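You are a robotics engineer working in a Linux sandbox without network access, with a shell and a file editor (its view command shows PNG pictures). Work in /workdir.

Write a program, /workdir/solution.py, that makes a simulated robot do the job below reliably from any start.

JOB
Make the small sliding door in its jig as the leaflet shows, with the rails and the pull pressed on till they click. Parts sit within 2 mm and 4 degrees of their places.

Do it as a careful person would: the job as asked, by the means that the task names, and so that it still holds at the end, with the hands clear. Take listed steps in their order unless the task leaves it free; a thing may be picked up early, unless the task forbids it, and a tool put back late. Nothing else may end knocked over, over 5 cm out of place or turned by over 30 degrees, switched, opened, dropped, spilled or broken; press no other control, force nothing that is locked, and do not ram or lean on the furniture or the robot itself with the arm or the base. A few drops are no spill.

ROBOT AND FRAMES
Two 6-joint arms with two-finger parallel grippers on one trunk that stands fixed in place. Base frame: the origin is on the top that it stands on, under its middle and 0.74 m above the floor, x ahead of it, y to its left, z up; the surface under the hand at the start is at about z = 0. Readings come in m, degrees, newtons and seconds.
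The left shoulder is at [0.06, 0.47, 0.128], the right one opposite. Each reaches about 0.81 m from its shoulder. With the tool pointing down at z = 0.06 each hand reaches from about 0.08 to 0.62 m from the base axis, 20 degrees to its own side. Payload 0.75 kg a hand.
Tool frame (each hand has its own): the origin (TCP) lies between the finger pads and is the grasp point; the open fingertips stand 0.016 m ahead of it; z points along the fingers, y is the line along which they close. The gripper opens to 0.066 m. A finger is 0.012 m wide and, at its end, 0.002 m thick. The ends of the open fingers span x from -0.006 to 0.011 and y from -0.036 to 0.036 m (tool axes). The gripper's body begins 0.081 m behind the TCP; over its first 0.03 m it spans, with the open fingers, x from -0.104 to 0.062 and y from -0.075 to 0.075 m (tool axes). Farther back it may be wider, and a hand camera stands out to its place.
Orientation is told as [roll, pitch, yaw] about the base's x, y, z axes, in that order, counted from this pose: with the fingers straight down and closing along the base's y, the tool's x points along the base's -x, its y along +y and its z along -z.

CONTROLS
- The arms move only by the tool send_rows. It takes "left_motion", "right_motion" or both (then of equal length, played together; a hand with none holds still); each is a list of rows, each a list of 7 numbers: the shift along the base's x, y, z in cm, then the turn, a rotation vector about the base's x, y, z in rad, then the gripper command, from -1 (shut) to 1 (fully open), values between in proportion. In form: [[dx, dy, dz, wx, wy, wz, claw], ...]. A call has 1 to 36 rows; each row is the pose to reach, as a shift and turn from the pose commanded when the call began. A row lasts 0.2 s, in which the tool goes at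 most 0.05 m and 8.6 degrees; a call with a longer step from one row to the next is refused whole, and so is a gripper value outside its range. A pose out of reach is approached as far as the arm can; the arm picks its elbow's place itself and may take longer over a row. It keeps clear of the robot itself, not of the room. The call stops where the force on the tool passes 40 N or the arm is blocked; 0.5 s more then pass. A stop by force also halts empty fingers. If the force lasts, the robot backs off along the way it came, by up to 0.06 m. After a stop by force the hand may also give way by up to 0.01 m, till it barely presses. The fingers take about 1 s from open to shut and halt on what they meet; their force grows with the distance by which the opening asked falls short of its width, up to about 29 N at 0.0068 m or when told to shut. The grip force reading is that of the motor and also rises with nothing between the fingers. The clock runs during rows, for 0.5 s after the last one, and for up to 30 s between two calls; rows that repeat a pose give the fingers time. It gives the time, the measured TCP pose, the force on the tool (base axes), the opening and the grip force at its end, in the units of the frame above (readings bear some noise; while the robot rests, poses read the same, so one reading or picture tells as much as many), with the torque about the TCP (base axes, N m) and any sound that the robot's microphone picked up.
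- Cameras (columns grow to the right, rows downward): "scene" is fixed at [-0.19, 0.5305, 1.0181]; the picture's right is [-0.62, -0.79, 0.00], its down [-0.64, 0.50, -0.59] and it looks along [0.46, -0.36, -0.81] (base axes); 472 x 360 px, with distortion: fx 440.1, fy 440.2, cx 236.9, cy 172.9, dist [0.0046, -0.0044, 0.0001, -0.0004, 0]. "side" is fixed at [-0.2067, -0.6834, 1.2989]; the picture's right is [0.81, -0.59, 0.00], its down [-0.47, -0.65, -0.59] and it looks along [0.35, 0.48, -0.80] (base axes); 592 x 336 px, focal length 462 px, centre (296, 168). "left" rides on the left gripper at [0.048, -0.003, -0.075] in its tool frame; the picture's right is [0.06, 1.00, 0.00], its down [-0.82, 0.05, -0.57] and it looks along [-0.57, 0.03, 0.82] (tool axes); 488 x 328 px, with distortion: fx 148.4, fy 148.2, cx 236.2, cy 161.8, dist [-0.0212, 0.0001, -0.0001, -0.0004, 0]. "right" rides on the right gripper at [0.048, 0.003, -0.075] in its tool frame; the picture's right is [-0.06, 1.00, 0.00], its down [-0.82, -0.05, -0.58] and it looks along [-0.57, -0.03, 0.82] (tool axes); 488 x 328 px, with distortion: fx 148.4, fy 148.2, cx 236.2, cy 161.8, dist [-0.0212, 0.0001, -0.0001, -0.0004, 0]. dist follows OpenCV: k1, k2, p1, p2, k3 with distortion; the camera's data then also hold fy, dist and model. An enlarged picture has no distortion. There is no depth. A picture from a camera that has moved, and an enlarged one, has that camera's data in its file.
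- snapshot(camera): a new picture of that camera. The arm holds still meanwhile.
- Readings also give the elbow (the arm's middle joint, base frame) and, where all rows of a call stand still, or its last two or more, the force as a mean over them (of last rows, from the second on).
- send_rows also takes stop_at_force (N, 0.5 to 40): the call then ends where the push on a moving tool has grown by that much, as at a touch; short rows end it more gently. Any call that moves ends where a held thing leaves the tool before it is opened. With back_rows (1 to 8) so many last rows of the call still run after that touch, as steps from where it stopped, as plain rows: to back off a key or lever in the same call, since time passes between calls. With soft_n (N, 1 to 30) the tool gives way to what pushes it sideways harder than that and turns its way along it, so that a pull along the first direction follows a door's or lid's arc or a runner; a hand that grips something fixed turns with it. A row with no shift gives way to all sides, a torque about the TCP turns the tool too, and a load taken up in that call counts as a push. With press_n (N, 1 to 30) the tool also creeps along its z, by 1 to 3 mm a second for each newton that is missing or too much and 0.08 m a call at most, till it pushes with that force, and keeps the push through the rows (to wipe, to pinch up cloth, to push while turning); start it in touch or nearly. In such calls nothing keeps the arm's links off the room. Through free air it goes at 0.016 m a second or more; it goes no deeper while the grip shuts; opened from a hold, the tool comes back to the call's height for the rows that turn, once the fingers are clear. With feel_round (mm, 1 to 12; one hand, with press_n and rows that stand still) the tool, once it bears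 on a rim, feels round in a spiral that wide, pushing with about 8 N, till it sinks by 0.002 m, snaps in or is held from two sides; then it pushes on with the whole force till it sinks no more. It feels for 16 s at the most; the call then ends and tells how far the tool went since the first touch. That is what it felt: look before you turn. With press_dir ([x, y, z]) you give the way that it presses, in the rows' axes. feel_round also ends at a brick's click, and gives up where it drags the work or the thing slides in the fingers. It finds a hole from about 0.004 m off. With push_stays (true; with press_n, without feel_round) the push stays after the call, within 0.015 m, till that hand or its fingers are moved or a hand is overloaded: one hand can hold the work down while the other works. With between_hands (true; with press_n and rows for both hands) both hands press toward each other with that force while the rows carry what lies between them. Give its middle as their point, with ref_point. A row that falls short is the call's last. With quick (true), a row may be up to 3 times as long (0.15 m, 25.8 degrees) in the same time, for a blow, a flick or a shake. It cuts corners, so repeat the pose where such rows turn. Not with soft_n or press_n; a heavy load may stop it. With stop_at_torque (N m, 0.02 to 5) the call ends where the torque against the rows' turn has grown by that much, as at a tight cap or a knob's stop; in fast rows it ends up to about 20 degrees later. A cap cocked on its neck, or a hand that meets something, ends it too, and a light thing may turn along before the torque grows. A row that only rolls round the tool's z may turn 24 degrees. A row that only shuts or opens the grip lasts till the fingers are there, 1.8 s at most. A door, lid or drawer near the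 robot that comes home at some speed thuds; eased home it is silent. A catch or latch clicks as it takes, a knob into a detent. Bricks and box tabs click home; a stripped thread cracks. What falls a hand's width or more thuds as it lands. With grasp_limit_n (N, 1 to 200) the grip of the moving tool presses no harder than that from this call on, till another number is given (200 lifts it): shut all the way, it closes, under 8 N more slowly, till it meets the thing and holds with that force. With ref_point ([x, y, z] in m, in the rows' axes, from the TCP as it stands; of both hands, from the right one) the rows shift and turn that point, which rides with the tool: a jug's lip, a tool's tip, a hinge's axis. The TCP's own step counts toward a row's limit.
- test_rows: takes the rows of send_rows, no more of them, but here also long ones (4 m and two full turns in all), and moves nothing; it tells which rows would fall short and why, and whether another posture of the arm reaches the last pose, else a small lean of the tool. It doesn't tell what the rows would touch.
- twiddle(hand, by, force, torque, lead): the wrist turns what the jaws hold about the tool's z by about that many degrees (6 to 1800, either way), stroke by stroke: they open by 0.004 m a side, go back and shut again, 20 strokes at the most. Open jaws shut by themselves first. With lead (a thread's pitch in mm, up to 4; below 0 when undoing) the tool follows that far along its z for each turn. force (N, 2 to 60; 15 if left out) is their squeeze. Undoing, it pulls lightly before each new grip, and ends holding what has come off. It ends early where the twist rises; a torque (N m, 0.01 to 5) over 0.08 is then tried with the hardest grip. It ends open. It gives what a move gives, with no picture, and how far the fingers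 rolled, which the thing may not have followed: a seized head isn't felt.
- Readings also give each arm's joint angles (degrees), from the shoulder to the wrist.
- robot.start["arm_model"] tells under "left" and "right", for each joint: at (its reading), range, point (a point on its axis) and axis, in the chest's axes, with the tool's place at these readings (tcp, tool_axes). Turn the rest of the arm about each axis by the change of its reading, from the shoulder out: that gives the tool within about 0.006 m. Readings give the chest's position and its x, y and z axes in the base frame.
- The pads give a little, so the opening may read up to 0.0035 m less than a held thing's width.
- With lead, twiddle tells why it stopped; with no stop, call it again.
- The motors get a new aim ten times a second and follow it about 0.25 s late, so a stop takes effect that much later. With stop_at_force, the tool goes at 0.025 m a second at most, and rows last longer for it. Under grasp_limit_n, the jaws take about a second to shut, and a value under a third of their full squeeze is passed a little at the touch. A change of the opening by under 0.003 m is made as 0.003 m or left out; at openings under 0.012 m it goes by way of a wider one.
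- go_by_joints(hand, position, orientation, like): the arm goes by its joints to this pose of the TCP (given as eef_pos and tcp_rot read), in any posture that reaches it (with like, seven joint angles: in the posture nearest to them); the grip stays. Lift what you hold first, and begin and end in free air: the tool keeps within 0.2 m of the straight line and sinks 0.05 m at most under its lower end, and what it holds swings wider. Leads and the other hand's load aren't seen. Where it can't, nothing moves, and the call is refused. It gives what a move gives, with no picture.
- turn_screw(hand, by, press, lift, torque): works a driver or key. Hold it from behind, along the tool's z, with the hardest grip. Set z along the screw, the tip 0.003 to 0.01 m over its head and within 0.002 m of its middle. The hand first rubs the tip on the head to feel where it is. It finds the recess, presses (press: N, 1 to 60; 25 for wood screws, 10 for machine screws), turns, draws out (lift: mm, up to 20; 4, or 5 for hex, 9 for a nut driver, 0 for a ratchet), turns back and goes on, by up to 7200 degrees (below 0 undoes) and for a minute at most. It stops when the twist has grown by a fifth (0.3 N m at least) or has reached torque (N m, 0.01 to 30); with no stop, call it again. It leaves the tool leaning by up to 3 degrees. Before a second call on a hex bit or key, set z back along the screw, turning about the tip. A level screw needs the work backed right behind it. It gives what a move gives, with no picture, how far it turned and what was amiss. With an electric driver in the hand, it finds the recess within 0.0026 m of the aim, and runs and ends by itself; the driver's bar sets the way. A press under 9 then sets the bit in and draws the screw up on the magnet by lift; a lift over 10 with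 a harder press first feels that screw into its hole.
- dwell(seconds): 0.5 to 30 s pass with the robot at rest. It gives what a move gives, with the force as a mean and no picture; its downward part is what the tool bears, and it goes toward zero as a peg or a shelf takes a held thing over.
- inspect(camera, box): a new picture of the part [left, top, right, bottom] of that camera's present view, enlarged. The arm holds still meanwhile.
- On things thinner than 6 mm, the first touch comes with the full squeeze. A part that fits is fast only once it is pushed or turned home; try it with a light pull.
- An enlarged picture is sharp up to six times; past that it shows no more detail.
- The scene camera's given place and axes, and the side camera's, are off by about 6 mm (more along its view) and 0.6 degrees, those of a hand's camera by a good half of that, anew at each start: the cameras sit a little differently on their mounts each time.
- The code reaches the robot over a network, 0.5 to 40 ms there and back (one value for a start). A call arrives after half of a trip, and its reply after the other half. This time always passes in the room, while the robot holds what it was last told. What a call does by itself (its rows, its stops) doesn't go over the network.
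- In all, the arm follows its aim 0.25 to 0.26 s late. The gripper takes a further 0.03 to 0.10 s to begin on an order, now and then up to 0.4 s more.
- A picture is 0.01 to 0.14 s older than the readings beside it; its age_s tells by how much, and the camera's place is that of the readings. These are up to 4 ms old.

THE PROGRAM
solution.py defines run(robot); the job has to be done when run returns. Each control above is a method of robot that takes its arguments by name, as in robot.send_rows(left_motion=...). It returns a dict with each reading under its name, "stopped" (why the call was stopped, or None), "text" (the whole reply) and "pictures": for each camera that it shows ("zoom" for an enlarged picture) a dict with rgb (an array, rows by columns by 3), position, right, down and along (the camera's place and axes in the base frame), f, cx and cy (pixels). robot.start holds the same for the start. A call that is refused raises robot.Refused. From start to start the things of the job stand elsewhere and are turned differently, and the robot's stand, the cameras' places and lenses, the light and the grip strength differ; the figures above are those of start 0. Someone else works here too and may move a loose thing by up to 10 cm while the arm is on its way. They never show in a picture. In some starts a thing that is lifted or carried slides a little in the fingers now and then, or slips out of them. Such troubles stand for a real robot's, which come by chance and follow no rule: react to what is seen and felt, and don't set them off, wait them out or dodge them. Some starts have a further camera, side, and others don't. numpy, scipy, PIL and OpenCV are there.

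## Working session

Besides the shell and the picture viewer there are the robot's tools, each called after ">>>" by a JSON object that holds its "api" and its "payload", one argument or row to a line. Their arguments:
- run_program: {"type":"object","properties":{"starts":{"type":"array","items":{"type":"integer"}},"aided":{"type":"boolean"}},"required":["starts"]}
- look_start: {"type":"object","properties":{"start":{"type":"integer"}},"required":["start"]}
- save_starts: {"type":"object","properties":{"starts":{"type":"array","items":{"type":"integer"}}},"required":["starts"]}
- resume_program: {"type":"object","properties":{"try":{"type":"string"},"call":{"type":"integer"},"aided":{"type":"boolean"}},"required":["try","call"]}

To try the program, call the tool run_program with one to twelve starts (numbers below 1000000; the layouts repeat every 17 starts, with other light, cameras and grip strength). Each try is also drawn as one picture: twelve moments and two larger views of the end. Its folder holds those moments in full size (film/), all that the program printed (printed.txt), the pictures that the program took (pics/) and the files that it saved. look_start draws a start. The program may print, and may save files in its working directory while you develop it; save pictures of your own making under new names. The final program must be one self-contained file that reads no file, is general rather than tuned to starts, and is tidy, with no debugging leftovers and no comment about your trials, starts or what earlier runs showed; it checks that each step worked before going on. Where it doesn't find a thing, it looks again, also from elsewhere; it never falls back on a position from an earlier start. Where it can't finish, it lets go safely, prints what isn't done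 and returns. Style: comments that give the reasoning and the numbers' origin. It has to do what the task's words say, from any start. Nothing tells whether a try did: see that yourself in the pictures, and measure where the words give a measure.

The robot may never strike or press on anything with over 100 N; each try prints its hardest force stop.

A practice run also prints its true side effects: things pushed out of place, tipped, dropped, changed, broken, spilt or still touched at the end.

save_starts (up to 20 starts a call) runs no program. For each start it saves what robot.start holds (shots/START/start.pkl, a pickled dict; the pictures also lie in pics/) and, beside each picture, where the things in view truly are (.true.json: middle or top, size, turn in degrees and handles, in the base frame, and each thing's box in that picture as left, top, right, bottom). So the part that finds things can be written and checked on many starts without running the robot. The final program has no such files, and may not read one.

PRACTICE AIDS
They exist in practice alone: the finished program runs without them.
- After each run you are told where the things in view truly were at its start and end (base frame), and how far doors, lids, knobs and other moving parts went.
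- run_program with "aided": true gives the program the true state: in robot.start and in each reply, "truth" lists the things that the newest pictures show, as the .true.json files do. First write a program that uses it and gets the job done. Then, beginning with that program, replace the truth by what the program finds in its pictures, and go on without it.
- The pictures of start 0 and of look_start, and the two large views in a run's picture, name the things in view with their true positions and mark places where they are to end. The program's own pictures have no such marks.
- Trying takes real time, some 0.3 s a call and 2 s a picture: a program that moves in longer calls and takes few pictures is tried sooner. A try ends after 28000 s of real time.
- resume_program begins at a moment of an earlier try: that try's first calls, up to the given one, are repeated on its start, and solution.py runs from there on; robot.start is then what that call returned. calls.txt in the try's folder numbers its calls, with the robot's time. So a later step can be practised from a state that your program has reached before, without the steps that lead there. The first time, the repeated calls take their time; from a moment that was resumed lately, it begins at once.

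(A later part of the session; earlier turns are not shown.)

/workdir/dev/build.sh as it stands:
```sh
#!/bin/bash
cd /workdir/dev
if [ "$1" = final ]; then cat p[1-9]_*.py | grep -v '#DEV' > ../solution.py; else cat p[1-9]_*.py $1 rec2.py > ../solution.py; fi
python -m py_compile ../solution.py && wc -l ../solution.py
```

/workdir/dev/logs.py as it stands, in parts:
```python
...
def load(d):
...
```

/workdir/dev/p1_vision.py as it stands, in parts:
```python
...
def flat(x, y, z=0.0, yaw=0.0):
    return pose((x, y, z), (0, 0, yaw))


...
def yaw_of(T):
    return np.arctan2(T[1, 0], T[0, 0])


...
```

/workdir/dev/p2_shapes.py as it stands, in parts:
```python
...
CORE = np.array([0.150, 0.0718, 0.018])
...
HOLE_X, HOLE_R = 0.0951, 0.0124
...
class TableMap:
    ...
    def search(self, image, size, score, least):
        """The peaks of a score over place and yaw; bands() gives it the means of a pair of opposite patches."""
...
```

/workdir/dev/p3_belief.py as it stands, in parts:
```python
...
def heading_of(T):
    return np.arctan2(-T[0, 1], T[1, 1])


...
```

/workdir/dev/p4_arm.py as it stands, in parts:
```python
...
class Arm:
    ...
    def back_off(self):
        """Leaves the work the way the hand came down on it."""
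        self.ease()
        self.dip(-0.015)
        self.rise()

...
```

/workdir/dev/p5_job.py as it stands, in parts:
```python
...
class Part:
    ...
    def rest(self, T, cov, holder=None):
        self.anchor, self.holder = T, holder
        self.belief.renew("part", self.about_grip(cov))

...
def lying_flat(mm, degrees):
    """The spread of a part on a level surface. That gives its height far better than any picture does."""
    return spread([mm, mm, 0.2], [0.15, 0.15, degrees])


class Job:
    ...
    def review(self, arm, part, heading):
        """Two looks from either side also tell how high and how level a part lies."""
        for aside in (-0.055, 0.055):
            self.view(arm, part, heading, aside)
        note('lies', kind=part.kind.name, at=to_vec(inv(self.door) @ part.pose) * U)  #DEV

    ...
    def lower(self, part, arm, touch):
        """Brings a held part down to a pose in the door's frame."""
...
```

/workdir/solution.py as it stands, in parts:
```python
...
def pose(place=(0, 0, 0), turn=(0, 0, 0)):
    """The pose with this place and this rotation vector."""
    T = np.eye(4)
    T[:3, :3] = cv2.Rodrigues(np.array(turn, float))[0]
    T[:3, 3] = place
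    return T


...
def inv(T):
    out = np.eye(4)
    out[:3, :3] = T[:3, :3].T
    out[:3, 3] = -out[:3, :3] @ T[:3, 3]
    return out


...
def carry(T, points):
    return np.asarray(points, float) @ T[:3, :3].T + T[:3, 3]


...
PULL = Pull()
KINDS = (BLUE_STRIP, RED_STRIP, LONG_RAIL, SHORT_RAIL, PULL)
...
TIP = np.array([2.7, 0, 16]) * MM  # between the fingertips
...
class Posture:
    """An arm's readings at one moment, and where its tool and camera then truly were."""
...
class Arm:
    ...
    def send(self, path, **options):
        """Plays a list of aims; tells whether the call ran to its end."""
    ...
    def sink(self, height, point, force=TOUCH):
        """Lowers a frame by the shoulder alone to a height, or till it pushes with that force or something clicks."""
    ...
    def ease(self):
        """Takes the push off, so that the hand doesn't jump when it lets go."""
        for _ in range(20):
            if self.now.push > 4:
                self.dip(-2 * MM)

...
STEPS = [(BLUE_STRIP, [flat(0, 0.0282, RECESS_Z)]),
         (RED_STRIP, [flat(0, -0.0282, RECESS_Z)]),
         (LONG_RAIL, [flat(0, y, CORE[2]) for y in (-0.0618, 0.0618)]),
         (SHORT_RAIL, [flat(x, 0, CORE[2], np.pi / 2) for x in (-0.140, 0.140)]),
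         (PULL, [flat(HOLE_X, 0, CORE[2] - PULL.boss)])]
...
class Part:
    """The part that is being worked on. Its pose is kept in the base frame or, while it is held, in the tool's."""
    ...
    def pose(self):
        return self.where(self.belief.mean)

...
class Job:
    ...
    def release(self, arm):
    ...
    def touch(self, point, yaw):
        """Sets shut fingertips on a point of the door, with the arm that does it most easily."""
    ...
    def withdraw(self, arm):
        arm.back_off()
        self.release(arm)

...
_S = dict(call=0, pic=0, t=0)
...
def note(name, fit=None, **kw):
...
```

```bash
cd /workdir && for r in runs/01[2-5]_*; do echo "== $r"; awk '/seen kind=pull/{f=1} f' $r/log.txt | grep -E 'plan|gripped|light|felt|pressed|TROUBLE|DONE|went since|lies' | sed 's/ t[0-9]* / /; s/kind=pull//; s/at=\[[^]]*\] grip=\[[^]]*\]//; s/TEXT text=the//' | cut -c1-130 | head -14; done 2>/dev/null | grep -v '^$' | head -150
```

```text
== runs/012_start0
c29 p14 plan kind=long rail cost=0.07058 arm=left grip=[47.3 -0.0 18.5 0.0 0.0 180.0] goal=[0.0 -61.8 18.0 0.0 0.0 0.0] direct=Tru
c53 p16 gripped w=0.0191 miss=[-1.3 -0.3 1.1 -0.1 0.3 -0.3]
c99 p30 light d=[0.7 0.1 -0.7 0.6 0.5 0.1] clicks=0
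c122 p35 lies kind=long rail d=[-0.8 -0.9 8.7 1.2 -3.9 -0.1]
c156 p38 lies kind=long rail d=[0.9 -1.0 6.5 -0.1 -3.5 0.0]
c183 p41 lies kind=long rail d=[-2.1 -0.5 4.3 0.2 1.3 -0.0]
c185 p41 plan kind=long rail cost=0.1711 arm=left grip=[47.3 -0.0 18.5 0.0 0.0 180.0] goal=[0.0 61.8 18.0 0.0 0.0 0.0] direct=True
c211 p43 gripped w=0.0191 miss=[-0.4 -1.3 -0.0 -0.3 0.1 -0.0]
c259 p57 light d=[-0.9 0.6 1.1 0.4 0.2 -0.1] clicks=0
c287 p62 lies kind=long rail d=[-0.4 0.5 5.2 -0.1 -1.4 0.0]
c316 p65 lies kind=long rail d=[1.2 0.7 3.0 0.2 -0.7 -0.0]
c341 p68 lies kind=long rail d=[-2.4 0.8 2.7 -0.3 0.3 -0.1]
c344 p68 plan kind=short rail cost=0.2017 arm=right grip=[-2.7 0.0 18.5 0.0 0.0 180.0] goal=[-140.0 0.0 18.0 0.0 0.0 90.0] direct=
c369 p70 gripped w=0.0191 miss=[0.5 -1.3 -0.6 -0.2 -0.1 0.1]
== runs/012_start2
c29 p14 plan kind=long rail cost=0.102 arm=left grip=[47.3 -0.0 18.5 0.0 0.0 180.0] goal=[0.0 -61.8 18.0 0.0 0.0 0.0] direct=True
c50 p16 gripped w=0.019 miss=[-0.1 -0.4 1.1 0.1 0.1 0.1]
c104 p30 light d=[-2.8 0.0 -0.1 0.6 0.8 0.1] clicks=0
c138 p35 lies kind=long rail d=[-0.7 -0.7 6.7 0.2 -2.0 0.0]
c170 p38 lies kind=long rail d=[1.4 -0.8 6.4 -0.6 -1.5 0.1]
c196 p41 lies kind=long rail d=[-2.1 -0.3 6.1 -0.2 1.3 -0.0]
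c198 p41 plan kind=long rail cost=0.118 arm=left grip=[47.3 -0.0 18.5 0.0 0.0 180.0] goal=[0.0 61.8 18.0 0.0 0.0 0.0] direct=True
c224 p43 gripped w=0.019 miss=[0.8 -0.7 -0.4 0.0 -0.0 -0.1]
c279 p60 light d=[-1.1 0.6 0.6 -0.2 0.1 0.0] clicks=0
c311 p65 lies kind=long rail d=[-0.6 -0.2 6.8 -4.2 0.5 0.0]
c339 p68 lies kind=long rail d=[1.2 0.5 2.6 0.7 -0.4 0.2]
c367 p71 lies kind=long rail d=[-1.9 0.8 6.5 -1.4 -1.6 -0.1]
c370 p71 plan kind=short rail cost=0.1354 arm=right grip=[2.7 0.0 18.5 0.0 0.0 0.0] goal=[-140.0 0.0 18.0 -0.0 -0.0 -90.0] direct=
c394 p73 gripped w=0.019 miss=[0.8 0.5 0.8 0.3 -0.4 0.1]
== runs/012_start7
c29 p14 plan kind=long rail cost=0.04366 arm=left grip=[47.3 -0.0 18.5 0.0 0.0 180.0] goal=[0.0 61.8 18.0 0.0 0.0 0.0] direct=True
c52 p16 gripped w=0.019 miss=[-0.4 -0.9 0.9 -0.1 0.4 0.2]
c106 p33 light d=[0.7 0.2 1.5 -0.2 0.6 -0.1] clicks=0
c125 p38 lies kind=long rail d=[-0.8 0.3 10.6 -0.6 -0.3 -0.1]
c148 p41 lies kind=long rail d=[3.0 0.5 9.4 -0.2 -0.9 0.1]
c178 p44 lies kind=long rail d=[0.1 0.7 5.5 -0.9 -1.5 -0.2]
c180 p44 plan kind=long rail cost=0.2143 arm=left grip=[-47.3 0.0 18.5 0.0 0.0 0.0] goal=[0.0 -61.8 18.0 0.0 0.0 180.0] direct=Tru
c205 p46 gripped w=0.019 miss=[1.0 -0.2 -0.6 -0.0 0.2 0.1]
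c273 p63 light d=[1.6 0.3 7.4 0.6 -2.2 -0.2] clicks=0
c306 p68 lies kind=long rail d=[1.2 1.5 13.4 -1.4 0.5 0.1]
c331 p71 lies kind=long rail d=[-2.7 1.6 8.8 -0.9 -2.8 0.4]
c358 p74 lies kind=long rail d=[0.0 0.0 1.0 0.0 0.0 0.0]
c361 p74 plan kind=short rail cost=0.1971 arm=right grip=[-2.7 0.0 18.5 0.0 0.0 180.0] goal=[-140.0 0.0 18.0 0.0 0.0 90.0] direct=
== runs/013_start0
== runs/013_start11
== runs/013_start2
c1179 p365 plan  cost=4.072 arm=right  goal=[28.0 0.0 135.0] direct=False
c1207 p371 gripped w=0.0381 miss=[0.5 -1.7 0.9 -0.0 0.1 0.5]
c1211 p374 TROUBLE why=the pull slipped out of the fingers
c1247 p393 lies  at=[-334.3 -224.6 1.6 -1.6 0.9 48.7]
c1248 p393 plan  cost=4.051 arm=right  goal=[28.3 0.0 90.0] direct=False
c1278 p399 gripped w=0.038 miss=[-1.5 -0.2 0.3 0.0 0.2 -0.1]
c1339 p426 lies  at=[27.8 -1.2 19.7 -2.8 4.1 90.0]
c1340 p426 plan  cost=0.03587 arm=left  goal=[95.1 0.0 90.0] direct=True
c1367 p432 gripped w=0.0377 miss=[-0.5 1.2 -0.1 0.5 0.3 -0.0]
c1440 p456 light d=[0.7 0.2 5.4 0.8 0.1 -0.2] push=3.009 clicks=3
c1454 p465 lies  at=[95.2 0.1 10.7 -0.1 2.6 89.7]
c1491 p466 pressed at=[2.2 1.0 4.6] push=18
c1504 p466 DONE 
== runs/013_start7
== runs/014_start0
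c1090 p308 plan  cost=4.138 arm=right  goal=[-18.8 0.0 0.0] direct=False
c1120 p314 gripped w=0.0382 miss=[0.4 -2.7 -0.1 -0.6 -0.3 -0.1]
c1184 p341 lies  at=[-19.9 1.0 16.7 -0.7 -0.4 0.0]
c1185 p341 plan  cost=0.03345 arm=left  goal=[95.1 0.0 0.0] direct=True
c1214 p347 gripped w=0.0389 miss=[-0.8 -0.1 0.3 -0.0 0.1 0.0]
c1267 p365 light d=[-0.4 -0.6 5.6 0.6 -3.6 0.6] push=13.7 clicks=2
c1270 p368 TROUBLE why=the pull isn't in the fingers as it should be
c1333 p387 lies  at=[-17.3 6.4 17.4 4.2 0.6 35.1]
c1334 p387 plan  cost=0.02846 arm=left  goal=[95.1 0.0 45.0] direct=True
c1362 p393 gripped w=0.0389 miss=[-0.7 0.9 -0.3 0.1 0.1 -0.4]
c1426 p414 light d=[0.9 -0.9 5.6 -2.7 -3.9 0.5] push=13.97 clicks=2
c1444 p423 lies  at=[91.8 3.7 6.9 10.7 0.0 43.4]
c1445 p423 plan  cost=0.03101 arm=left  goal=[95.1 0.0 45.0] direct=True
c1477 p429 gripped w=0.0385 miss=[-0.7 -0.6 -6.2 0.2 -0.2 -0.2]
== runs/014_start11
c1134 p360 plan  cost=4.121 arm=right  goal=[31.5 0.0 45.0] direct=False
c1163 p366 gripped w=0.0387 miss=[0.1 -0.3 -0.5 -0.2 0.2 -0.2]
c1219 p387 lies  at=[30.5 -0.9 20.9 -4.9 3.2 44.8]
c1220 p387 plan  cost=0.0376 arm=left  goal=[95.1 0.0 45.0] direct=True
c1248 p393 gripped w=0.0381 miss=[-1.3 -0.1 0.4 -0.1 0.3 0.1]
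c1252 p396 TROUBLE why=the pull slipped out of the fingers
c1288 p415 lies  at=[34.5 1.9 16.9 0.6 1.7 -23.1]
c1289 p415 plan  cost=0.06363 arm=left  goal=[95.1 0.0 0.0] direct=True
c1317 p421 gripped w=0.0384 miss=[0.6 0.3 -0.1 -0.2 -0.3 -0.2]
c1366 p436 light d=[0.9 0.7 5.2 -0.1 -1.6 -0.0] push=0.6779 clicks=3
c1380 p445 lies  at=[95.6 0.5 11.3 1.6 -0.7 0.1]
c1415 p446 pressed at=[2.1 0.7 4.3] push=13.35
c1426 p446 DONE 
== runs/014_start12
c1058 p295 plan  cost=4.04 arm=right  goal=[31.7 0.0 0.0] direct=False
c1087 p301 gripped w=0.0387 miss=[-0.2 -0.7 -0.4 -0.3 0.0 -0.1]
c1160 p331 lies  at=[30.5 1.7 16.8 2.1 0.4 -0.0]
c1161 p331 plan  cost=0.03305 arm=left  goal=[95.1 0.0 0.0] direct=True
c1193 p337 gripped w=0.0387 miss=[-1.0 -0.4 1.9 -0.0 0.0 -0.1]
c1240 p352 light d=[0.2 -1.5 7.1 0.7 -0.7 0.3] push=12.6 clicks=3
c1255 p358 TROUBLE why=the pull isn't where it was seen
c1291 p377 lies  at=[94.9 0.7 8.7 2.0 0.5 -6.6]
c1325 p378 pressed at=[2.4 0.3 4.4] push=15.4
c1337 p378 DONE 
== runs/014_start7
c969 p281 plan  cost=4.072 arm=right  goal=[-60.0 0.0 -45.0] direct=False
c997 p287 gripped w=0.0387 miss=[0.1 -0.2 -0.4 -0.0 -0.1 -0.1]
c1081 p317 lies  at=[-60.7 1.3 21.8 -6.1 -1.4 -44.2]
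c1082 p317 plan  cost=0.03879 arm=left  goal=[95.1 0.0 -45.0] direct=True
c1111 p323 gripped w=0.0386 miss=[-0.1 -0.7 0.0 -0.3 -0.0 0.2]
c1115 p326 TROUBLE why=the pull slipped out of the fingers
c1151 p345 lies  at=[-54.3 5.6 17.4 0.6 -1.6 -20.6]
c1152 p345 plan  cost=0.03211 arm=left  goal=[95.1 0.0 0.0] direct=True
c1178 p351 gripped w=0.0378 miss=[-1.4 -0.2 -0.4 -0.0 0.2 -0.1]
c1218 p366 TROUBLE why=the pull isn't in the fingers as it should be
c1275 p382 TROUBLE why=no pull was found within reach
c1311 p401 lies  at=[-48.6 -2.5 33.0 14.8 0.3 -19.7]
c1312 p401 plan  cost=0.2825 arm=left  goal=[95.1 0.0 0.0] direct=True
c1343 p407 gripped w=0 miss=[-0.2 -0.0 -0.5 -0.1 0.2 -0.1]
== runs/015_start35
== runs/015_start37
== runs/015_start38
c1349 p285 plan  cost=4.06 arm=right  goal=[-60.0 0.0 0.0] direct=False
c1379 p291 gripped w=0.0386 miss=[0.9 -0.3 1.0 -0.1 -0.3 0.1] tip=[-0.9 0.3 6.0]
c1431 p303 lies  at=[-61.7 0.2 18.3 -0.0 0.1 0.1] T=brass:281,8,25,146,0
c1432 p303 plan  cost=0.03637 arm=left  goal=[95.1 0.0 0.0] direct=True
c1459 p309 gripped w=0.038 miss=[-1.2 -1.0 -0.0 0.0 0.3 0.0] tip=[1.1 1.0 7.0]
c1464 p312 TROUBLE why=the pull slipped out of the fingers T=brass:278,11,25,149,0
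c1500 p331 lies  at=[-61.9 3.6 13.8 -3.0 3.6 -7.4] T=brass:278,11,25,149,0
c1501 p331 plan  cost=0.02487 arm=left  goal=[95.1 0.0 0.0] direct=True
c1531 p337 gripped w=0.0383 miss=[-1.7 0.3 2.5 0.0 0.1 -0.1] tip=[1.7 -0.3 4.5]
c1569 p343 light d=[-0.5 0.1 10.2 -0.2 0.0 -0.0] push=15.1 k=False T=brass:279,164,24,155,3
c1575 p343  left tool went since the first touch: [0.0009, -0.0005, -0.0002]
c1575 p343 felt d=[-2.0 -1.9 10.2 -0.6 0.5 0.5] push=10.81 k=False T=brass:280,164,24,152,3
c1580 p343  left tool went since the first touch: [-0.0003, 0.0, 0.0001]
c1580 p343 felt d=[-2.7 -2.0 10.6 -1.1 1.9 -0.7] push=11.34 k=False T=brass:281,163,24,151,3
== runs/015_start39
== runs/015_start40
c650 p144 plan  cost=0.06203 arm=left  goal=[95.1 0.0 0.0] direct=True
c678 p150 gripped w=0.0378 miss=[0.2 -0.6 -0.0 -0.1 0.1 0.2] tip=[-0.2 0.6 7.1]
c714 p156 light d=[0.5 -1.0 5.1 -0.1 -0.3 -0.5] push=2.271 k=False T=brass:280,116,20,-148,2
c725 p162 lies  at=[92.1 0.3 6.2 -1.3 -10.6 0.9] T=brass:280,115,16,-152,0
c761 p163 pressed at=[1.9 0.3 4.4] push=16.61 k=True T=brass:280,115,15,-152,0
c772 p163 DONE  T=brass:280,115,15,-152,0
== runs/015_start42
c707 p151 plan  cost=4.049 arm=right  goal=[31.2 0.0 90.0] direct=False
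c735 p157 gripped w=0.0389 miss=[-0.8 -1.5 1.0 -0.4 0.2 0.0] tip=[0.8 1.5 6.0]
c772 p163 light d=[-1.6 0.2 5.4 -0.0 0.6 0.0] push=-0.9527 k=False T=brass:279,66,20,-73,2
c783 p169 lies  at=[96.2 0.4 8.5 2.3 -4.6 0.1] T=brass:280,66,16,-69,0
c818 p170 pressed at=[1.8 0.8 4.4] push=14.42 k=True T=brass:280,66,15,-69,0
c830 p170 DONE  T=brass:280,66,15,-69,0
```

```bash
cd /workdir/dev && cat v.py | head -40; OMP_NUM_THREADS=1 python v.py 015_38 307 308 338 339 341 342 s=0.9
```

```text
"""python v.py RUN pics... : pictures with the fits drawn in"""
import sys
from logs import *
def pics(run):
    P={};i=0
    for n,k,r in load(run):
        if n in('snapshot','inspect'): i+=1;P[i]=[list(r['pictures'].values())[0]['rgb'],[]]
        if n=='note:fit': P[k['pic']][1].append(k)
    return P
def drawn(P,i,s=1.2,dots=True):
    im=cv2.resize(P[i][0],None,fx=s,fy=s,interpolation=cv2.INTER_CUBIC)
    for k in P[i][1]*dots:
        for q,h in zip(k['uv'],k['hit']): cv2.circle(im,tuple((((q+.5)*s-.5)*16).astype(int).tolist()),18,(0,255,0) if h else (255,0,255),-1,cv2.LINE_AA,4)
    cv2.putText(im,str(i),(5,im.shape[0]-8),0,.6,(255,255,0),1,cv2.LINE_AA);return im
if __name__=='__main__':
    import os
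    if os.path.exists('/tmp/m0.png'): os.remove('/tmp/m0.png')
    ims=[];s=1.1;dots=True;cols=3
    for a in sys.argv[1:]:
        if a.startswith('s='): s=float(a[2:])
        elif a.startswith('c='): cols=int(a[2:])
        elif a=='raw': dots=False
        elif '_' in a: P=pics('/workdir/runs/'+a.replace('_','_start'))
        else: ims.append(drawn(P,int(a),s,dots))
    show(ims,cols)
```

View /tmp/m0.png

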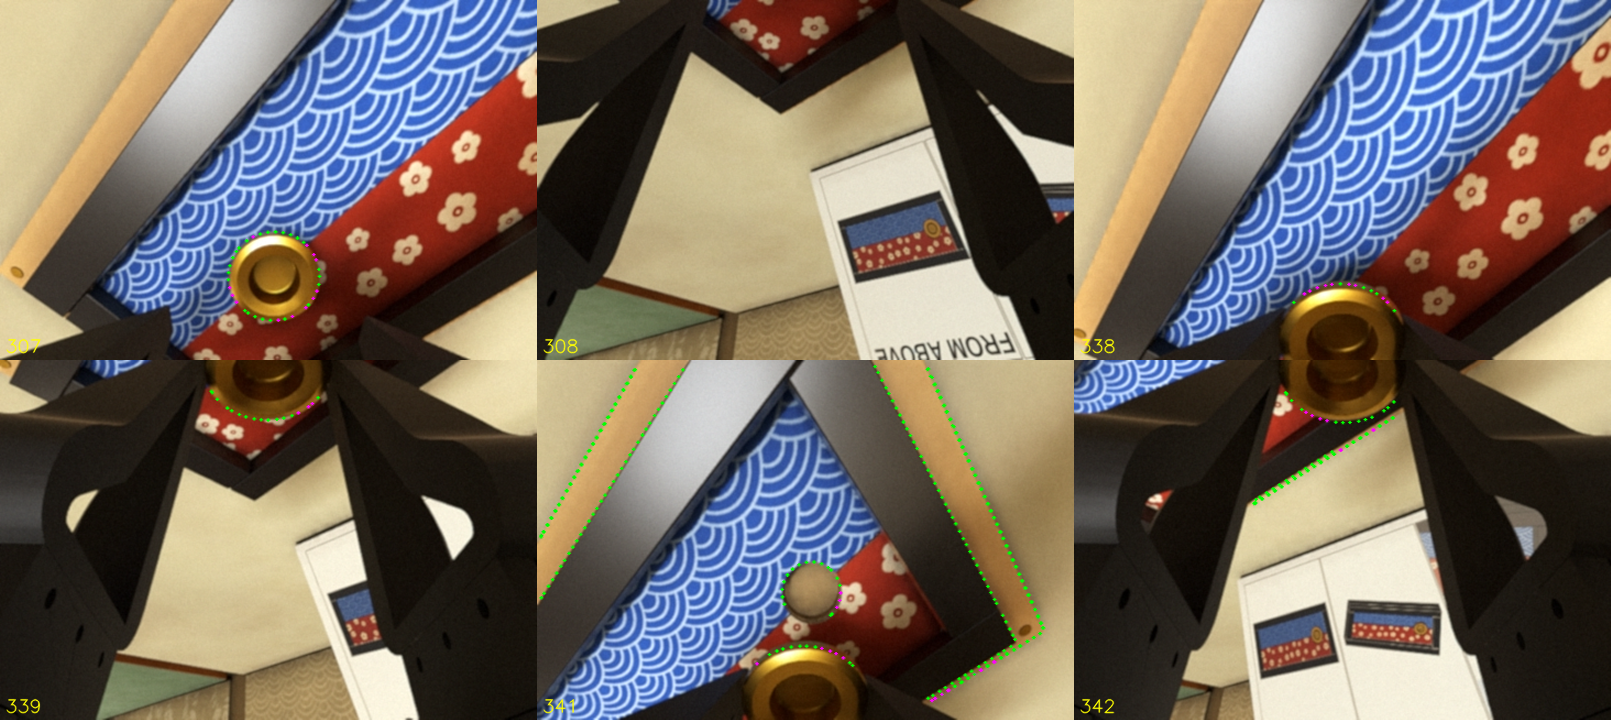

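```bash
cd /workdir && for r in runs/01[45]_*; do awk '/seen kind=pull/{f=1} f' $r/log.txt | grep -E ' gripped| held |slipped' | sed 's/ t[0-9]* / /; s/miss=\[[^]]*\]//; s/ p[0-9]* / /' | cut -c1-100 | awk -v r=${r#runs/} '/gripped/{printf "\n%s %s", r, $0; n=0; next} n<1{printf " || %s", $0; n++}'; done | sed 's/_start/_/; s/gripped //' | cut -c1-190; echo; cat dev/logs.py | head -40
```

```text
014_0 c1120 w=0.0382  || c1123 held d=[1.1 -0.2 0.2 0.3 -1.1 -0.0]
014_0 c1214 w=0.0389  || c1217 held d=[-1.7 -0.6 1.6 1.5 2.8 0.0]
014_0 c1362 w=0.0389  || c1365 held d=[-1.1 0.1 1.5 -0.3 1.6 -0.4]
014_0 c1477 w=0.0385  || c1480 held d=[3.1 1.0 -2.1 4.5 -11.8 -0.1]
014_11 c1163 w=0.0387  || c1166 held d=[0.3 -0.5 0.4 -1.5 -0.9 -0.2]
014_11 c1248 w=0.0381  || c1251 held d=[-1.8 1.6 -4.4 6.6 -0.2 0.1]
014_11 c1317 w=0.0384  || c1320 held d=[-0.5 -0.2 0.8 -1.1 1.2 -0.2]
014_12 c1087 w=0.0387  || c1090 held d=[-0.8 0.9 1.9 -1.3 -1.5 -0.1]
014_12 c1193 w=0.0387  || c1196 held d=[-0.8 -1.7 1.4 -3.4 -1.8 -0.1]
014_7 c997 w=0.0387  || c1000 held d=[0.8 -0.1 -1.0 0.1 -1.5 -0.1]
014_7 c1111 w=0.0386  || c1114 held d=[-0.4 -0.5 -4.6 2.1 0.2 0.2]
014_7 c1178 w=0.0378  || c1181 held d=[-3.7 -1.8 -0.5 -2.2 8.9 -0.1]
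014_7 c1343 w=0 
014_7 c1410 w=0.0378  || c1413 held d=[-2.0 -0.7 0.9 -4.2 -0.9 -0.1]
015_38 c1379 w=0.0386  tip=[-0.9 0.3 6.0] || c1383 held tip=[-0.8 0.8 6.5] turn=[-1.1 -2.3 45.1] T=brass:350,-387,63,107,1
015_38 c1459 w=0.038  tip=[1.1 1.0 7.0] || c1463 held tip=[1.3 4.0 30.2] turn=[-4.6 8.7 134.7] T=brass:278,11,25,149,1
015_38 c1531 w=0.0383  tip=[1.7 -0.3 4.5] || c1535 held tip=[1.4 1.1 3.4] turn=[1.0 0.2 134.9] T=brass:277,16,58,148,2
015_38 c1799 w=0.0376  tip=[-0.6 1.3 7.0] || c1803 held tip=[-1.0 0.9 7.0] turn=[0.9 0.2 -134.8] T=brass:276,15,58,143,3
015_38 c1913 w=0  tip=[1.5 0.3 4.4]
015_40 c678 w=0.0378  tip=[-0.2 0.6 7.1] || c682 held tip=[0.9 0.6 7.5] turn=[-2.7 -2.3 135.2] T=brass:91,-97,58,177,1
015_42 c735 w=0.0389  tip=[0.8 1.5 6.0] || c739 held tip=[1.2 1.1 6.4] turn=[-2.8 -0.9 135.0] T=brass:318,-463,64,-38,1

import pickle,cv2,numpy as np,glob
def load(d):
    if not d.startswith('/') and not d.startswith('runs'): d=glob.glob(f'/workdir/runs/{d}*')[0]
    f=open(glob.glob(d+'/**/log.pkl',recursive=True)[0],'rb'); out=[]
    while True:
        try: n,k,r=pickle.load(f)
        except Exception: break
        if isinstance(r,dict):
            for p in r['pictures'].values(): p['rgb']=cv2.imdecode(np.frombuffer(p['rgb'],np.uint8),1)
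        out.append((n,k,r))
    return out
def show(ims,cols=3,scale=1,out='/tmp/m0.png'):
    if scale!=1: ims=[cv2.resize(i,None,fx=scale,fy=scale,interpolation=cv2.INTER_CUBIC if scale>1 else cv2.INTER_AREA) for i in ims]
    H=max(i.shape[0] for i in ims);W=max(i.shape[1] for i in ims)
    cols=min(cols,len(ims))
    m=np.zeros((H*((len(ims)+cols-1)//cols),W*cols,3),np.uint8)
    for j,i in enumerate(ims):
        if i.ndim==2: i=np.dstack([i]*3)
        m[j//cols*H:j//cols*H+i.shape[0],j%cols*W:j%cols*W+i.shape[1]]=i
    cv2.imwrite(out,m[...,::-1])
def draw(f,img=None,scale=2):
    from p1_vision import carry
    if img is None: img=cv2.resize(f.picture.rgb.astype(np.uint8),None,fx=scale,fy=scale,interpolation=cv2.INTER_CUBIC)
    if not hasattr(f,'probes'): return img
    uv=f.picture.project(carry(f.T,f.probes.points))
    for q,h in zip(uv,f.hit): cv2.circle(img,tuple((((q+.5)*scale-.5)*16).astype(int).tolist()),20,(0,255,0) if h else (255,0,255),-1,cv2.LINE_AA,4)
    return img
def rays(p,uv):
    K=np.array([[p.f[0],0,p.centre[0]],[0,p.f[1],p.centre[1]],[0,0,1]])
    q=cv2.undistortPointsIter(np.array(uv,float).reshape(-1,1,2),K,p.dist,None,None,(3,30,1e-9)).reshape(-1,2)
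    return np.c_[q,np.ones(len(q))]
def lm(res,x,n=10,h=1e-6,verbose=False):
    lam=1e-4;r=res(x)
    for it in range(n):
        J=np.array([(res(x+h*e)-r)/h for e in np.eye(len(x))]).T;H=J.T@J;g=J.T@r
        for k in range(12):
            d=-np.linalg.solve(H+lam*np.diag(np.diag(H)+1e-9),g);r2=res(x+d)
            if r2@r2<r@r: lam/=10;break
            lam*=10
        else: break
```

```bash
cd /workdir/dev && cat > tr.py <<'E'
"""python tr.py RUN c0 c1 name-regex : truth relative to the core (door frame) per call"""
import sys,re,pickle,numpy as np
run,c0,c1,rx=sys.argv[1],int(sys.argv[2]),int(sys.argv[3]),sys.argv[4]
f=open('/workdir/runs/'+run.replace('_','_start')+'/log.pkl','rb');c=-1;core=None;last={}
while True:
    try: n,k,r=pickle.load(f)
    except Exception: break
    if n.startswith('note'): continue
    c+=1
    if not isinstance(r,dict): continue
    for t in r.get('truth') or []:
        if 'core' in t['name']: core=t
    if c>c1: break
    if c<c0: continue
    for t in r.get('truth') or []:
        if re.search(rx,t['name']) and 'centre' in t:
            if len(sys.argv)>5: print(t,core)
            a=np.radians(core['yaw']);a=a if np.sin(a)>0 else a+np.pi
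            d=(np.array(t['centre'])-core['centre'])*1000
            s=f"{t['name']} x={d[0]*np.cos(a)+d[1]*np.sin(a):.1f} y={-d[0]*np.sin(a)+d[1]*np.cos(a):.1f} z={t['centre'][2]*1000:.1f} yaw={t.get('yaw')} tilt={t.get('tilt')}"
            if np.abs(d[:2]).max()<200 and s!=last.get(t['name']): print(c,n,s,'core',core['centre'][:2],core['yaw'])
            last[t['name']]=s
E
python tr.py 015_38 1562 1562 pull 1;python tr.py 015_38 1562 1690 pull | awk 'NR%3==1' | head -40; python tr.py 015_40 700 772 pull;
```

```text
{'name': 'brass pull', 'centre': [0.281, 0.164, 0.03], 'size': [0.04, 0.04, 0.014], 'yaw': 155.0, 'tilt': 3, 'foot_top_z': [0.021, 0.038]} {'name': 'sliding door core', 'centre': [0.281, 0.069, 0.015], 'size': [0.3, 0.144, 0.021], 'yaw': -90.0, 'tilt': 0, 'foot_top_z': [0.004, 0.025]}
1562 send_rows brass pull x=95.0 y=0.0 z=30.0 yaw=155.0 tilt=3 core [0.281, 0.069] -90.0
1562 send_rows brass pull x=95.0 y=0.0 z=30.0 yaw=155.0 tilt=3 core [0.281, 0.069] -90.0
1565 send_rows brass pull x=96.0 y=2.0 z=24.0 yaw=155.0 tilt=3 core [0.281, 0.069] -90.0
1575 send_rows brass pull x=95.0 y=1.0 z=24.0 yaw=152.0 tilt=3 core [0.281, 0.069] -90.0
1584 send_rows brass pull x=92.0 y=-3.0 z=31.0 yaw=151.0 tilt=4 core [0.282, 0.069] -90.0
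1587 send_rows brass pull x=83.0 y=-13.0 z=65.0 yaw=152.0 tilt=3 core [0.282, 0.069] -90.0
1593 send_rows brass pull x=90.0 y=-3.0 z=49.0 yaw=151.0 tilt=6 core [0.282, 0.069] -90.0
1596 send_rows brass pull x=92.0 y=-1.0 z=42.0 yaw=151.0 tilt=7 core [0.282, 0.069] -90.0
1599 send_rows brass pull x=92.0 y=-1.0 z=40.0 yaw=151.0 tilt=7 core [0.282, 0.069] -90.0
1602 send_rows brass pull x=94.0 y=-1.0 z=37.0 yaw=151.0 tilt=7 core [0.282, 0.069] -90.0
1606 send_rows brass pull x=95.0 y=1.0 z=29.0 yaw=152.0 tilt=7 core [0.282, 0.069] -90.0
1610 send_rows brass pull x=94.0 y=0.0 z=28.0 yaw=151.0 tilt=7 core [0.282, 0.069] -90.0
1615 send_rows brass pull x=95.0 y=1.0 z=27.0 yaw=151.0 tilt=7 core [0.282, 0.069] -90.0
1618 send_rows brass pull x=95.0 y=0.0 z=25.0 yaw=151.0 tilt=7 core [0.282, 0.069] -90.0
1627 send_rows brass pull x=92.0 y=-2.0 z=25.0 yaw=152.0 tilt=7 core [0.281, 0.071] -90.0
1632 send_rows brass pull x=93.0 y=-3.0 z=26.0 yaw=151.0 tilt=7 core [0.282, 0.07] -90.0
1635 send_rows brass pull x=83.0 y=-16.0 z=65.0 yaw=150.0 tilt=6 core [0.282, 0.07] -90.0
1641 send_rows brass pull x=86.0 y=-9.0 z=51.0 yaw=151.0 tilt=7 core [0.282, 0.07] -90.0
1644 send_rows brass pull x=91.0 y=-2.0 z=43.0 yaw=151.0 tilt=7 core [0.282, 0.07] -90.0
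1647 send_rows brass pull x=93.0 y=-1.0 z=37.0 yaw=151.0 tilt=7 core [0.282, 0.07] -90.0
1651 send_rows brass pull x=93.0 y=-1.0 z=38.0 yaw=151.0 tilt=8 core [0.282, 0.07] -90.0
1655 send_rows brass pull x=91.0 y=-3.0 z=37.0 yaw=151.0 tilt=7 core [0.282, 0.07] -90.0
1658 send_rows brass pull x=93.0 y=1.0 z=33.0 yaw=151.0 tilt=7 core [0.282, 0.07] -90.0
1661 send_rows brass pull x=95.0 y=0.0 z=30.0 yaw=151.0 tilt=7 core [0.282, 0.07] -90.0
1665 send_rows brass pull x=92.0 y=-1.0 z=29.0 yaw=151.0 tilt=7 core [0.282, 0.07] -90.0
1668 send_rows brass pull x=94.0 y=0.0 z=29.0 yaw=151.0 tilt=7 core [0.282, 0.07] -90.0
1676 send_rows brass pull x=95.0 y=1.0 z=25.0 yaw=151.0 tilt=7 core [0.282, 0.07] -90.0
1685 send_rows brass pull x=93.0 y=-1.0 z=25.0 yaw=151.0 tilt=7 core [0.281, 0.07] -90.0
1689 send_rows brass pull x=92.0 y=-6.0 z=30.0 yaw=151.0 tilt=7 core [0.282, 0.069] -90.0
700 send_rows brass pull x=93.0 y=-1.0 z=39.0 yaw=-148.0 tilt=1 core [0.28, 0.02] -90.0
702 send_rows brass pull x=93.0 y=0.0 z=36.0 yaw=-148.0 tilt=2 core [0.28, 0.02] -90.0
703 send_rows brass pull x=94.0 y=1.0 z=33.0 yaw=-148.0 tilt=2 core [0.28, 0.02] -90.0
705 send_rows brass pull x=94.0 y=1.0 z=32.0 yaw=-148.0 tilt=2 core [0.28, 0.02] -90.0
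706 send_rows brass pull x=95.0 y=1.0 z=31.0 yaw=-148.0 tilt=2 core [0.28, 0.02] -90.0
707 send_rows brass pull x=95.0 y=0.0 z=31.0 yaw=-148.0 tilt=2 core [0.28, 0.02] -90.0
708 send_rows brass pull x=95.0 y=-1.0 z=30.0 yaw=-148.0 tilt=2 core [0.28, 0.02] -90.0
709 send_rows brass pull x=94.0 y=-2.0 z=29.0 yaw=-148.0 tilt=1 core [0.28, 0.02] -90.0
710 send_rows brass pull x=95.0 y=-1.0 z=26.0 yaw=-148.0 tilt=2 core [0.28, 0.02] -90.0
711 send_rows brass pull x=96.0 y=-1.0 z=25.0 yaw=-148.0 tilt=2 core [0.28, 0.02] -90.0
712 send_rows brass pull x=96.0 y=0.0 z=21.0 yaw=-148.0 tilt=2 core [0.28, 0.02] -90.0
714 send_rows brass pull x=96.0 y=0.0 z=20.0 yaw=-148.0 tilt=2 core [0.28, 0.02] -90.0
715 send_rows brass pull x=95.0 y=0.0 z=16.0 yaw=-152.0 tilt=0 core [0.28, 0.02] -90.0
761 send_rows brass pull x=95.0 y=0.0 z=15.0 yaw=-152.0 tilt=0 core [0.28, 0.02] -90.0
766 send_rows brass pull x=95.0 y=1.0 z=15.0 yaw=-152.0 tilt=0 core [0.281, 0.02] -90.0
```

```bash
cd /workdir/dev && cat replay.py; echo ----; head -30 exp.py; echo ----; cat refit.py; ls -la ../runs/015_start38 | head -20; du -sh ../runs; df -h /workdir | tail -1
```

```text
"""replays the recorded replies of a run to the present code (good as long as the calls match)"""
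import os,sys,types,pickle
from logs import *
def module():
    os.makedirs('/tmp/rp',exist_ok=True);cwd=os.getcwd();os.chdir('/tmp/rp')
    m=types.ModuleType('sol');exec(compile(open('/workdir/solution.py').read(),'/workdir/solution.py','exec'),m.__dict__);return m
class End(Exception): pass
class Robot:
    class Refused(Exception): pass
    def __init__(s,run,stop=None):
        s.L=[x for x in load('/workdir/runs/'+run.replace('_','_start')) if not x[0].startswith('note')];s.start=s.L[0][2];s.i=0;s.stop=stop
    def __getattr__(s,name):
        def call(**kw):
            s.i+=1
            if s.i>=len(s.L) or s.L[s.i][0]!=name or (s.stop and s.i>s.stop): raise End(f'call {s.i} {name}')
            return s.L[s.i][2]
        return call
----
def run(robot):
    r=robot.start;H=('left','right')
    C={h:Chain(r['arm_model'][h],r['chest position']) for h in H}
    aim={h:reading(r,h) for h in H}
    def go(G,n,tag,via=None):
        rows={h+'_motion':[[*map(float,gap(G[h],aim[h])*[100,100,100,1,1,1]*(i+1)/n),1.] for i in range(n)] for h in H}
        if via:
            for h in H: rows[h+'_motion'].insert(0,[*map(float,gap(via[h],aim[h])*[100,100,100,1,1,1]),1.])
        aim.update(G);robot.note('aim',aim=dict(aim),tag=tag);return robot.send_rows(**rows)
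    r=go({'left':flat(.36,.33,.09,-1.5)@DOWN,'right':flat(.28,0.0,.08,1.5)@DOWN},20,-1)
    q0={h:C[h].inverse(aim[h],np.array(r[h+'_joint angles'])[JOINTS]*DEG) for h in H}
    up={h:np.eye(6)[1]*3*MM/C[h].forward(q0[h])[1][2,1] for h in H}
    for j,step in enumerate((.06,.1,.075,.125,.1)):
        for k in list(range(1,13))+list(range(11,-13,-1))+list(range(-11,13))+[0]:
            q={h:q0[h]+np.eye(6)[j]*k*step*DEG for h in H}
            go({h:C[h].forward(q[h])[0] for h in H},1,j,{h:C[h].forward(q[h]+up[h])[0] for h in H})
----
"""python refit.py [kind-filter] RUNS... : refits recorded states with the present code"""
import sys,collections
from replay import *
def states(m,run):
    L=load('/workdir/runs/'+run.replace('_','_start'));P=[None]+[list(r['pictures'].values())[0] for n,k,r in L if n in('snapshot','inspect')]
    class R: start=L[0][2];Refused=Exception
    j=m.Job(R);K={k.name:k for k in m.KINDS}
    for n,k,r in L:
        if n!='note:state': continue
        arm=[a for a in j.arms if a.side==k['side']][0];vars(arm.now).update(k['now']);j.anchor=k['anchor'];j.fitted=[(K[a],T) for a,T in k['fitted']]
        part=None
        if k['part']: part=m.Part(j.belief,K[k['part'][0]],k['part'][1],np.eye(6));part.holder=arm if k['part'][2] else None
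        j.belief.mean,j.belief.cov=dict(k['mean']),k['cov'].copy()
        if 'door' in k['mean']: j.belief.mean={('jig' if a=='door' else a):v for a,v in k['mean'].items()};j.belief.renew('core',m.spread([.8,.8,0],[0,0,.25]))
        def pics():
            ps=[m.Picture(P[i]) for i in range(k['pic']-k['n']+1,k['pic']+1)]
            for p in ps: m.blank_fingers(p,m.inv(arm.tool)@arm.camera,arm.now.opening)
            return ps
        label=(f"door{len(j.fitted)}" if k['name']=='see_door' else k['part'][0].split()[0]+('-held' if k['part'][2] else ''))
        yield label,k,j,arm,part,pics
def picture_of(m,fit,n,s=1):
    p=fit.probes;im=cv2.resize(p.pictures[n].rgb.astype(np.uint8),None,fx=s,fy=s,interpolation=cv2.INTER_CUBIC);uv=p.each(m.Picture.project,m.carry(fit.T,p.points))
    for q,h in zip(uv[p.source==n],fit.hit[p.source==n]): cv2.circle(im,tuple((((q+.5)*s-.5)*16).astype(int).tolist()),18,(0,255,0) if h else (255,0,255),-1,cv2.LINE_AA,4)
    return im
if __name__=='__main__':
    import re
    m=module();got={};m.note=lambda name,fit=None,**kw:(kw.get('what')=='jig_at')==('JIG' in os.environ) and got.update(fit=fit,**kw)
    S=collections.defaultdict(list);worst=[]
    for run in sys.argv[2:]:
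        for label,k,j,arm,part,pics in states(m,run):
            if not re.search(sys.argv[1],label): continue
            getattr(j,k['name'])(arm,pics(),part);f=got['fit'];S[label].append((round(f.share(),2),run,k['pic']))
            if hasattr(f,'probes') and f.share()>0.05:
                n=max(np.unique(f.probes.source),key=lambda n:(~f.hit[f.probes.source==n]).sum());im=picture_of(m,f,n);im=cv2.resize(im,(520,350),interpolation=cv2.INTER_AREA)
                cv2.putText(im,f'{run} p{k["pic"]} {label} {f.share():.2f}',(5,340),0,.5,(255,255,0),1,cv2.LINE_AA)
                worst=[w for w in worst if w[2]!=(run,label) or w[0]<f.share()]
                if all(w[2]!=(run,label) for w in worst): worst=sorted(worst+[(f.share(),im,(run,label))],key=lambda w:w[0])[:6]
    for l,v in sorted(S.items()):
        s=np.array([x[0] for x in v]);print(l,len(v),'median %.2f p10 %.2f'%(np.median(s),np.percentile(s,10)),*[f'{a}:{b}:p{c}' for a,b,c in sorted(v)[:4]])
    if os.path.exists('/tmp/m0.png'): os.remove('/tmp/m0.png')
    show([w[1] for w in worst],3)
total 150988
drwxr-xr-x  4 agent agent      4096 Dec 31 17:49 .
drwxr-xr-x 49 agent agent      4096 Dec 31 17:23 ..
-rw-r--r--  1 agent agent     44969 Jan  1  1970 calls.txt
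drwxr-xr-x  2 agent agent      4096 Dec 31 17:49 film
-rw-r--r--  1 agent agent   1545326 Jan  1  1970 film.png
-rw-r--r--  1 agent agent 146605177 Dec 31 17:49 log.pkl
-rw-r--r--  1 agent agent    200040 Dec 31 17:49 log.txt
-rw-r--r--  1 agent agent    604928 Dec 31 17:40 map1488.npy
-rw-r--r--  1 agent agent    604928 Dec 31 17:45 map1729.npy
-rw-r--r--  1 agent agent    604928 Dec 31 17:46 map1759.npy
-rw-r--r--  1 agent agent    604928 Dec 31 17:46 map1828.npy
-rw-r--r--  1 agent agent    604928 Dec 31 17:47 map1870.npy
-rw-r--r--  1 agent agent    604928 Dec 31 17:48 map1939.npy
-rw-r--r--  1 agent agent    604928 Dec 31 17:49 map1984.npy
-rw-r--r--  1 agent agent    604928 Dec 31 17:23 map26.npy
-rw-r--r--  1 agent agent    604928 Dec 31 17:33 map715.npy
-rw-r--r--  1 agent agent    604928 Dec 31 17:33 map782.npy
drwxr-xr-x  2 agent agent     36864 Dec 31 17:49 pics
-rw-r--r--  1 agent agent       454 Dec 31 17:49 printed.txt
2.8G	../runs
/dev/vda        252G  4.8G   77G   6% /
```

```bash
cd /workdir/dev && cat > mkresume.py <<'E'
"""python mkresume.py RUN CALL exp.py : builds solution.py = job code + state before CALL + experiment(job, robot)"""
import sys,pickle,base64,zlib,subprocess,numpy as np
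run,call,exp=sys.argv[1],int(sys.argv[2]),sys.argv[3]
f=open('/workdir/runs/'+run.replace('_','_start')+'/log.pkl','rb');c=-1;claw={'left':1.,'right':1.}
while c<call:
    n,k,r=pickle.load(f)
    if n=='note:state': state=k
    if n.startswith('note'): continue
    c+=1
    if n=='start': start=r
    if n=='send_rows':
        for s in claw:
            if s+'_motion' in k: claw[s]=k[s+'_motion'][-1][6]
for p in start['pictures'].values(): p['rgb']=np.zeros((2,2,3),np.uint8)
state={k:v for k,v in state.items() if k!='now'}
blob=base64.b64encode(zlib.compress(pickle.dumps((start,state,claw)))).decode()
open('/tmp/resume_part.py','w').write(f'''
import base64 as _b, zlib as _z, pickle as _p, types as _t
def run(robot):
    start, k, claw = _p.loads(_z.decompress(_b.b64decode("{blob}")))
    now = robot.start; robot.start = start
    job = Job(robot); K = {{q.name: q for q in KINDS}}
    job.anchor = k['anchor']; job.fitted = [(K[a], T) for a, T in k['fitted']]
    part = k['part'] and Part(job.belief, K[k['part'][0]], k['part'][1], np.eye(6))
    job.belief.mean, job.belief.cov = dict(k['mean']), k['cov'].copy()
    for arm in job.arms:
        arm.now = Posture(arm.side, arm.chain, now); arm.aim = arm.now.read; arm.claw = claw[arm.side]
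        arm.parked = arm.side != k['side']
        if not arm.parked:
            active = arm
            if part and k['part'][2]: part.holder, arm.load = arm, part
    experiment(job, active, part, robot)
'''+open(exp).read())
subprocess.run(['bash','build.sh','/tmp/resume_part.py'])
E
cat > exp.py <<'E'
def experiment(job, arm, part, robot):
    _S['kind'] = 'pull'
    place = STEPS[-1][1][0]
    job.release(arm)
    note('lies')
    arm = job.touch(carry(place, (0, 0, PULL.size[2] + 0.010)), 0)
    def tip(): return carry(inv(job.door @ place) @ arm.tool, TIP) * 1000
    note('pressed', at=tip(), push=arm.now.push, k=arm.clicked)
    arm.sink(0, pose(TIP), 12)
    note('pressed', at=tip(), push=arm.now.push, k=arm.clicked)
    for i in range(2):
        if arm.clicked: break
        arm.ease()
        arm.send([arm.aim] * 3, press_n=12, feel_round=5, press_dir=[0, 0, -1])
        note('felt', at=tip(), push=arm.now.push, k=arm.clicked)
    arm.sink(0, pose(TIP), 30)
    note('pressed', at=tip(), push=arm.now.push, k=arm.clicked)
    job.withdraw(arm)
E
python mkresume.py 015_38 1569 exp.py; sed -n '1568,1571p' ../runs/015_start38/calls.txt
```

```text
1594 ../solution.py
1568 1289.7 s send_rows
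1569 1290.4 s send_rows
1570 1291.1 s send_rows
1571 1291.8 s send_rows
```

>>> {"api": "resume_program", "payload": {
  "try": "015_start38",
  "call": 1569,
  "aided": true
}}

```text
start 38: the program ran to its end; ended at 1382 s after 71 calls; force stops 0; side effects: none; picture: runs/016_start38/film.png
truly, at the start (base frame, m): red blossom strip middle [0.245, 0.454, 0.018], turned -91.0 degrees; blue wave strip middle [0.177, -0.295, 0.018], turned -71.0 degrees; long black rail middle [0.35, 0.445, 0.006], turned -74.0 degrees; short black rail middle [0.317, -0.205, 0.006], turned -166.0 degrees; long black rail middle [0.131, 0.106, 0.006], turned 83.0 degrees; short black rail middle [0.419, -0.235, 0.006], turned 36.0 degrees; brass pull middle [0.355, -0.384, 0.007], turned 107.0 degrees; strip rest middle [0.177, -0.295, 0.008], turned -70.0 degrees; strip rest middle [0.245, 0.454, 0.008], turned -92.0 degrees; sliding door core middle [0.281, 0.07, 0.015], turned -90.0 degrees
truly, at the end (base frame, m): red blossom strip middle [0.309, 0.07, 0.016], turned -90.0 degrees; blue wave strip middle [0.253, 0.07, 0.016], turned -90.0 degrees; long black rail middle [0.343, 0.071, 0.024], turned -90.0 degrees; short black rail middle [0.28, 0.211, 0.024], turned -90.0 degrees; long black rail middle [0.219, 0.07, 0.024], turned 90.0 degrees; short black rail middle [0.281, -0.069, 0.024], turned 90.0 degrees; brass pull middle [0.28, 0.166, 0.015], turned 166.0 degrees; sliding door core middle [0.281, 0.071, 0.015], turned -90.0 degrees; strip rest middle [0.245, 0.454, 0.008], turned -92.0 degrees; door leaflet middle [0.571, 0.057, 0.133], turned -96.0 degrees; strip rest middle [0.177, -0.295, 0.008], turned -70.0 degrees
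```

```bash
cd /workdir; W=200 ./L 016_38; cd dev; python tr.py 016_38 0 71 pull
```

```text
c8 p0 lies T=brass:281,164,16,153,0
c35 p1 pressed at=[3.5 3.3 9.6] push=0.4391 k=False T=brass:281,164,16,153,0
c41 p1 pressed at=[3.0 2.8 5.3] push=12.74 k=False T=brass:281,165,16,156,0
c48 p1 TEXT text=the left tool went since the first touch: [0.0033, -0.0034, 0.0]
c48 p1 felt at=[-1.5 -1.2 5.6] push=8.565 k=False T=brass:282,164,16,162,1
c53 p1 TEXT text=the left tool went since the first touch: [0.0001, 0.0038, 0.0]
c53 p1 felt at=[1.7 -1.0 5.7] push=10.12 k=False T=brass:280,165,16,166,0
c59 p1 TEXT text=heard: snap
c59 p1 pressed at=[1.6 -1.1 4.3] push=19.11 k=True T=brass:280,165,15,166,0
c71 p1 end cpu=1.285
0 start brass pull x=95.0 y=2.0 z=24.0 yaw=155.0 tilt=3 core [0.281, 0.069] -90.0
3 send_rows brass pull x=95.0 y=1.0 z=24.0 yaw=155.0 tilt=3 core [0.281, 0.069] -90.0
6 send_rows brass pull x=95.0 y=0.0 z=16.0 yaw=153.0 tilt=0 core [0.281, 0.069] -90.0
36 send_rows brass pull x=95.0 y=0.0 z=16.0 yaw=154.0 tilt=0 core [0.281, 0.069] -90.0
37 send_rows brass pull x=96.0 y=0.0 z=16.0 yaw=156.0 tilt=0 core [0.281, 0.069] -90.0
39 send_rows brass pull x=96.0 y=0.0 z=16.0 yaw=156.0 tilt=1 core [0.281, 0.069] -90.0
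40 send_rows brass pull x=95.0 y=1.0 z=16.0 yaw=156.0 tilt=0 core [0.281, 0.07] -90.0
41 send_rows brass pull x=95.0 y=0.0 z=16.0 yaw=156.0 tilt=0 core [0.281, 0.07] -90.0
44 send_rows brass pull x=94.0 y=0.0 z=16.0 yaw=156.0 tilt=0 core [0.281, 0.07] -90.0
45 send_rows brass pull x=94.0 y=0.0 z=16.0 yaw=157.0 tilt=0 core [0.281, 0.07] -90.0
48 send_rows brass pull x=95.0 y=0.0 z=16.0 yaw=162.0 tilt=1 core [0.282, 0.069] -90.0
50 send_rows brass pull x=94.0 y=0.0 z=16.0 yaw=162.0 tilt=2 core [0.282, 0.069] -90.0
51 send_rows brass pull x=94.0 y=0.0 z=16.0 yaw=161.0 tilt=1 core [0.282, 0.069] -90.0
53 send_rows brass pull x=95.0 y=1.0 z=16.0 yaw=166.0 tilt=0 core [0.281, 0.07] -90.0
57 send_rows brass pull x=95.0 y=1.0 z=16.0 yaw=166.0 tilt=1 core [0.281, 0.07] -90.0
59 send_rows brass pull x=95.0 y=1.0 z=15.0 yaw=166.0 tilt=0 core [0.281, 0.07] -90.0
```

```bash
cd /workdir/dev && cat > exp.py <<'E'
def experiment(job, arm, part, robot):
    _S['kind'] = 'pull'
    place = STEPS[-1][1][0]
    arm.back_off()
    yaw = yaw_of(inv(job.door) @ part.pose)
    goal = flat(HOLE_X - 0.0025, 0.0025, CORE[2], yaw)
    job.lower(part, arm, goal)
    part.rest(job.door @ goal, lying_flat(3, 2))
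    job.release(arm)
    job.review(arm, part, heading_of(arm.tool))
    at = inv(job.door) @ part.pose
    arm = job.touch(carry(at, (0, 0, PULL.size[2])), 0)
    def tip(): return carry(inv(job.door @ place) @ arm.tool, TIP) * 1000
    note('pressed', at=tip(), push=arm.now.push, k=arm.clicked)
    arm.sink(0, pose(TIP), 34)
    note('pressed', at=tip(), push=arm.now.push, k=arm.clicked)
    for i in range(3):
        if arm.clicked: break
        arm.ease()
        arm.send([arm.aim] * 3, press_n=12, feel_round=6, press_dir=[0, 0, -1])
        note('felt', at=tip(), push=arm.now.push, k=arm.clicked)
        arm.sink(0, pose(TIP), 34)
        note('pressed', at=tip(), push=arm.now.push, k=arm.clicked)
    job.withdraw(arm)
E
python mkresume.py 015_38 1569 exp.py
```

```text
1600 ../solution.py
```

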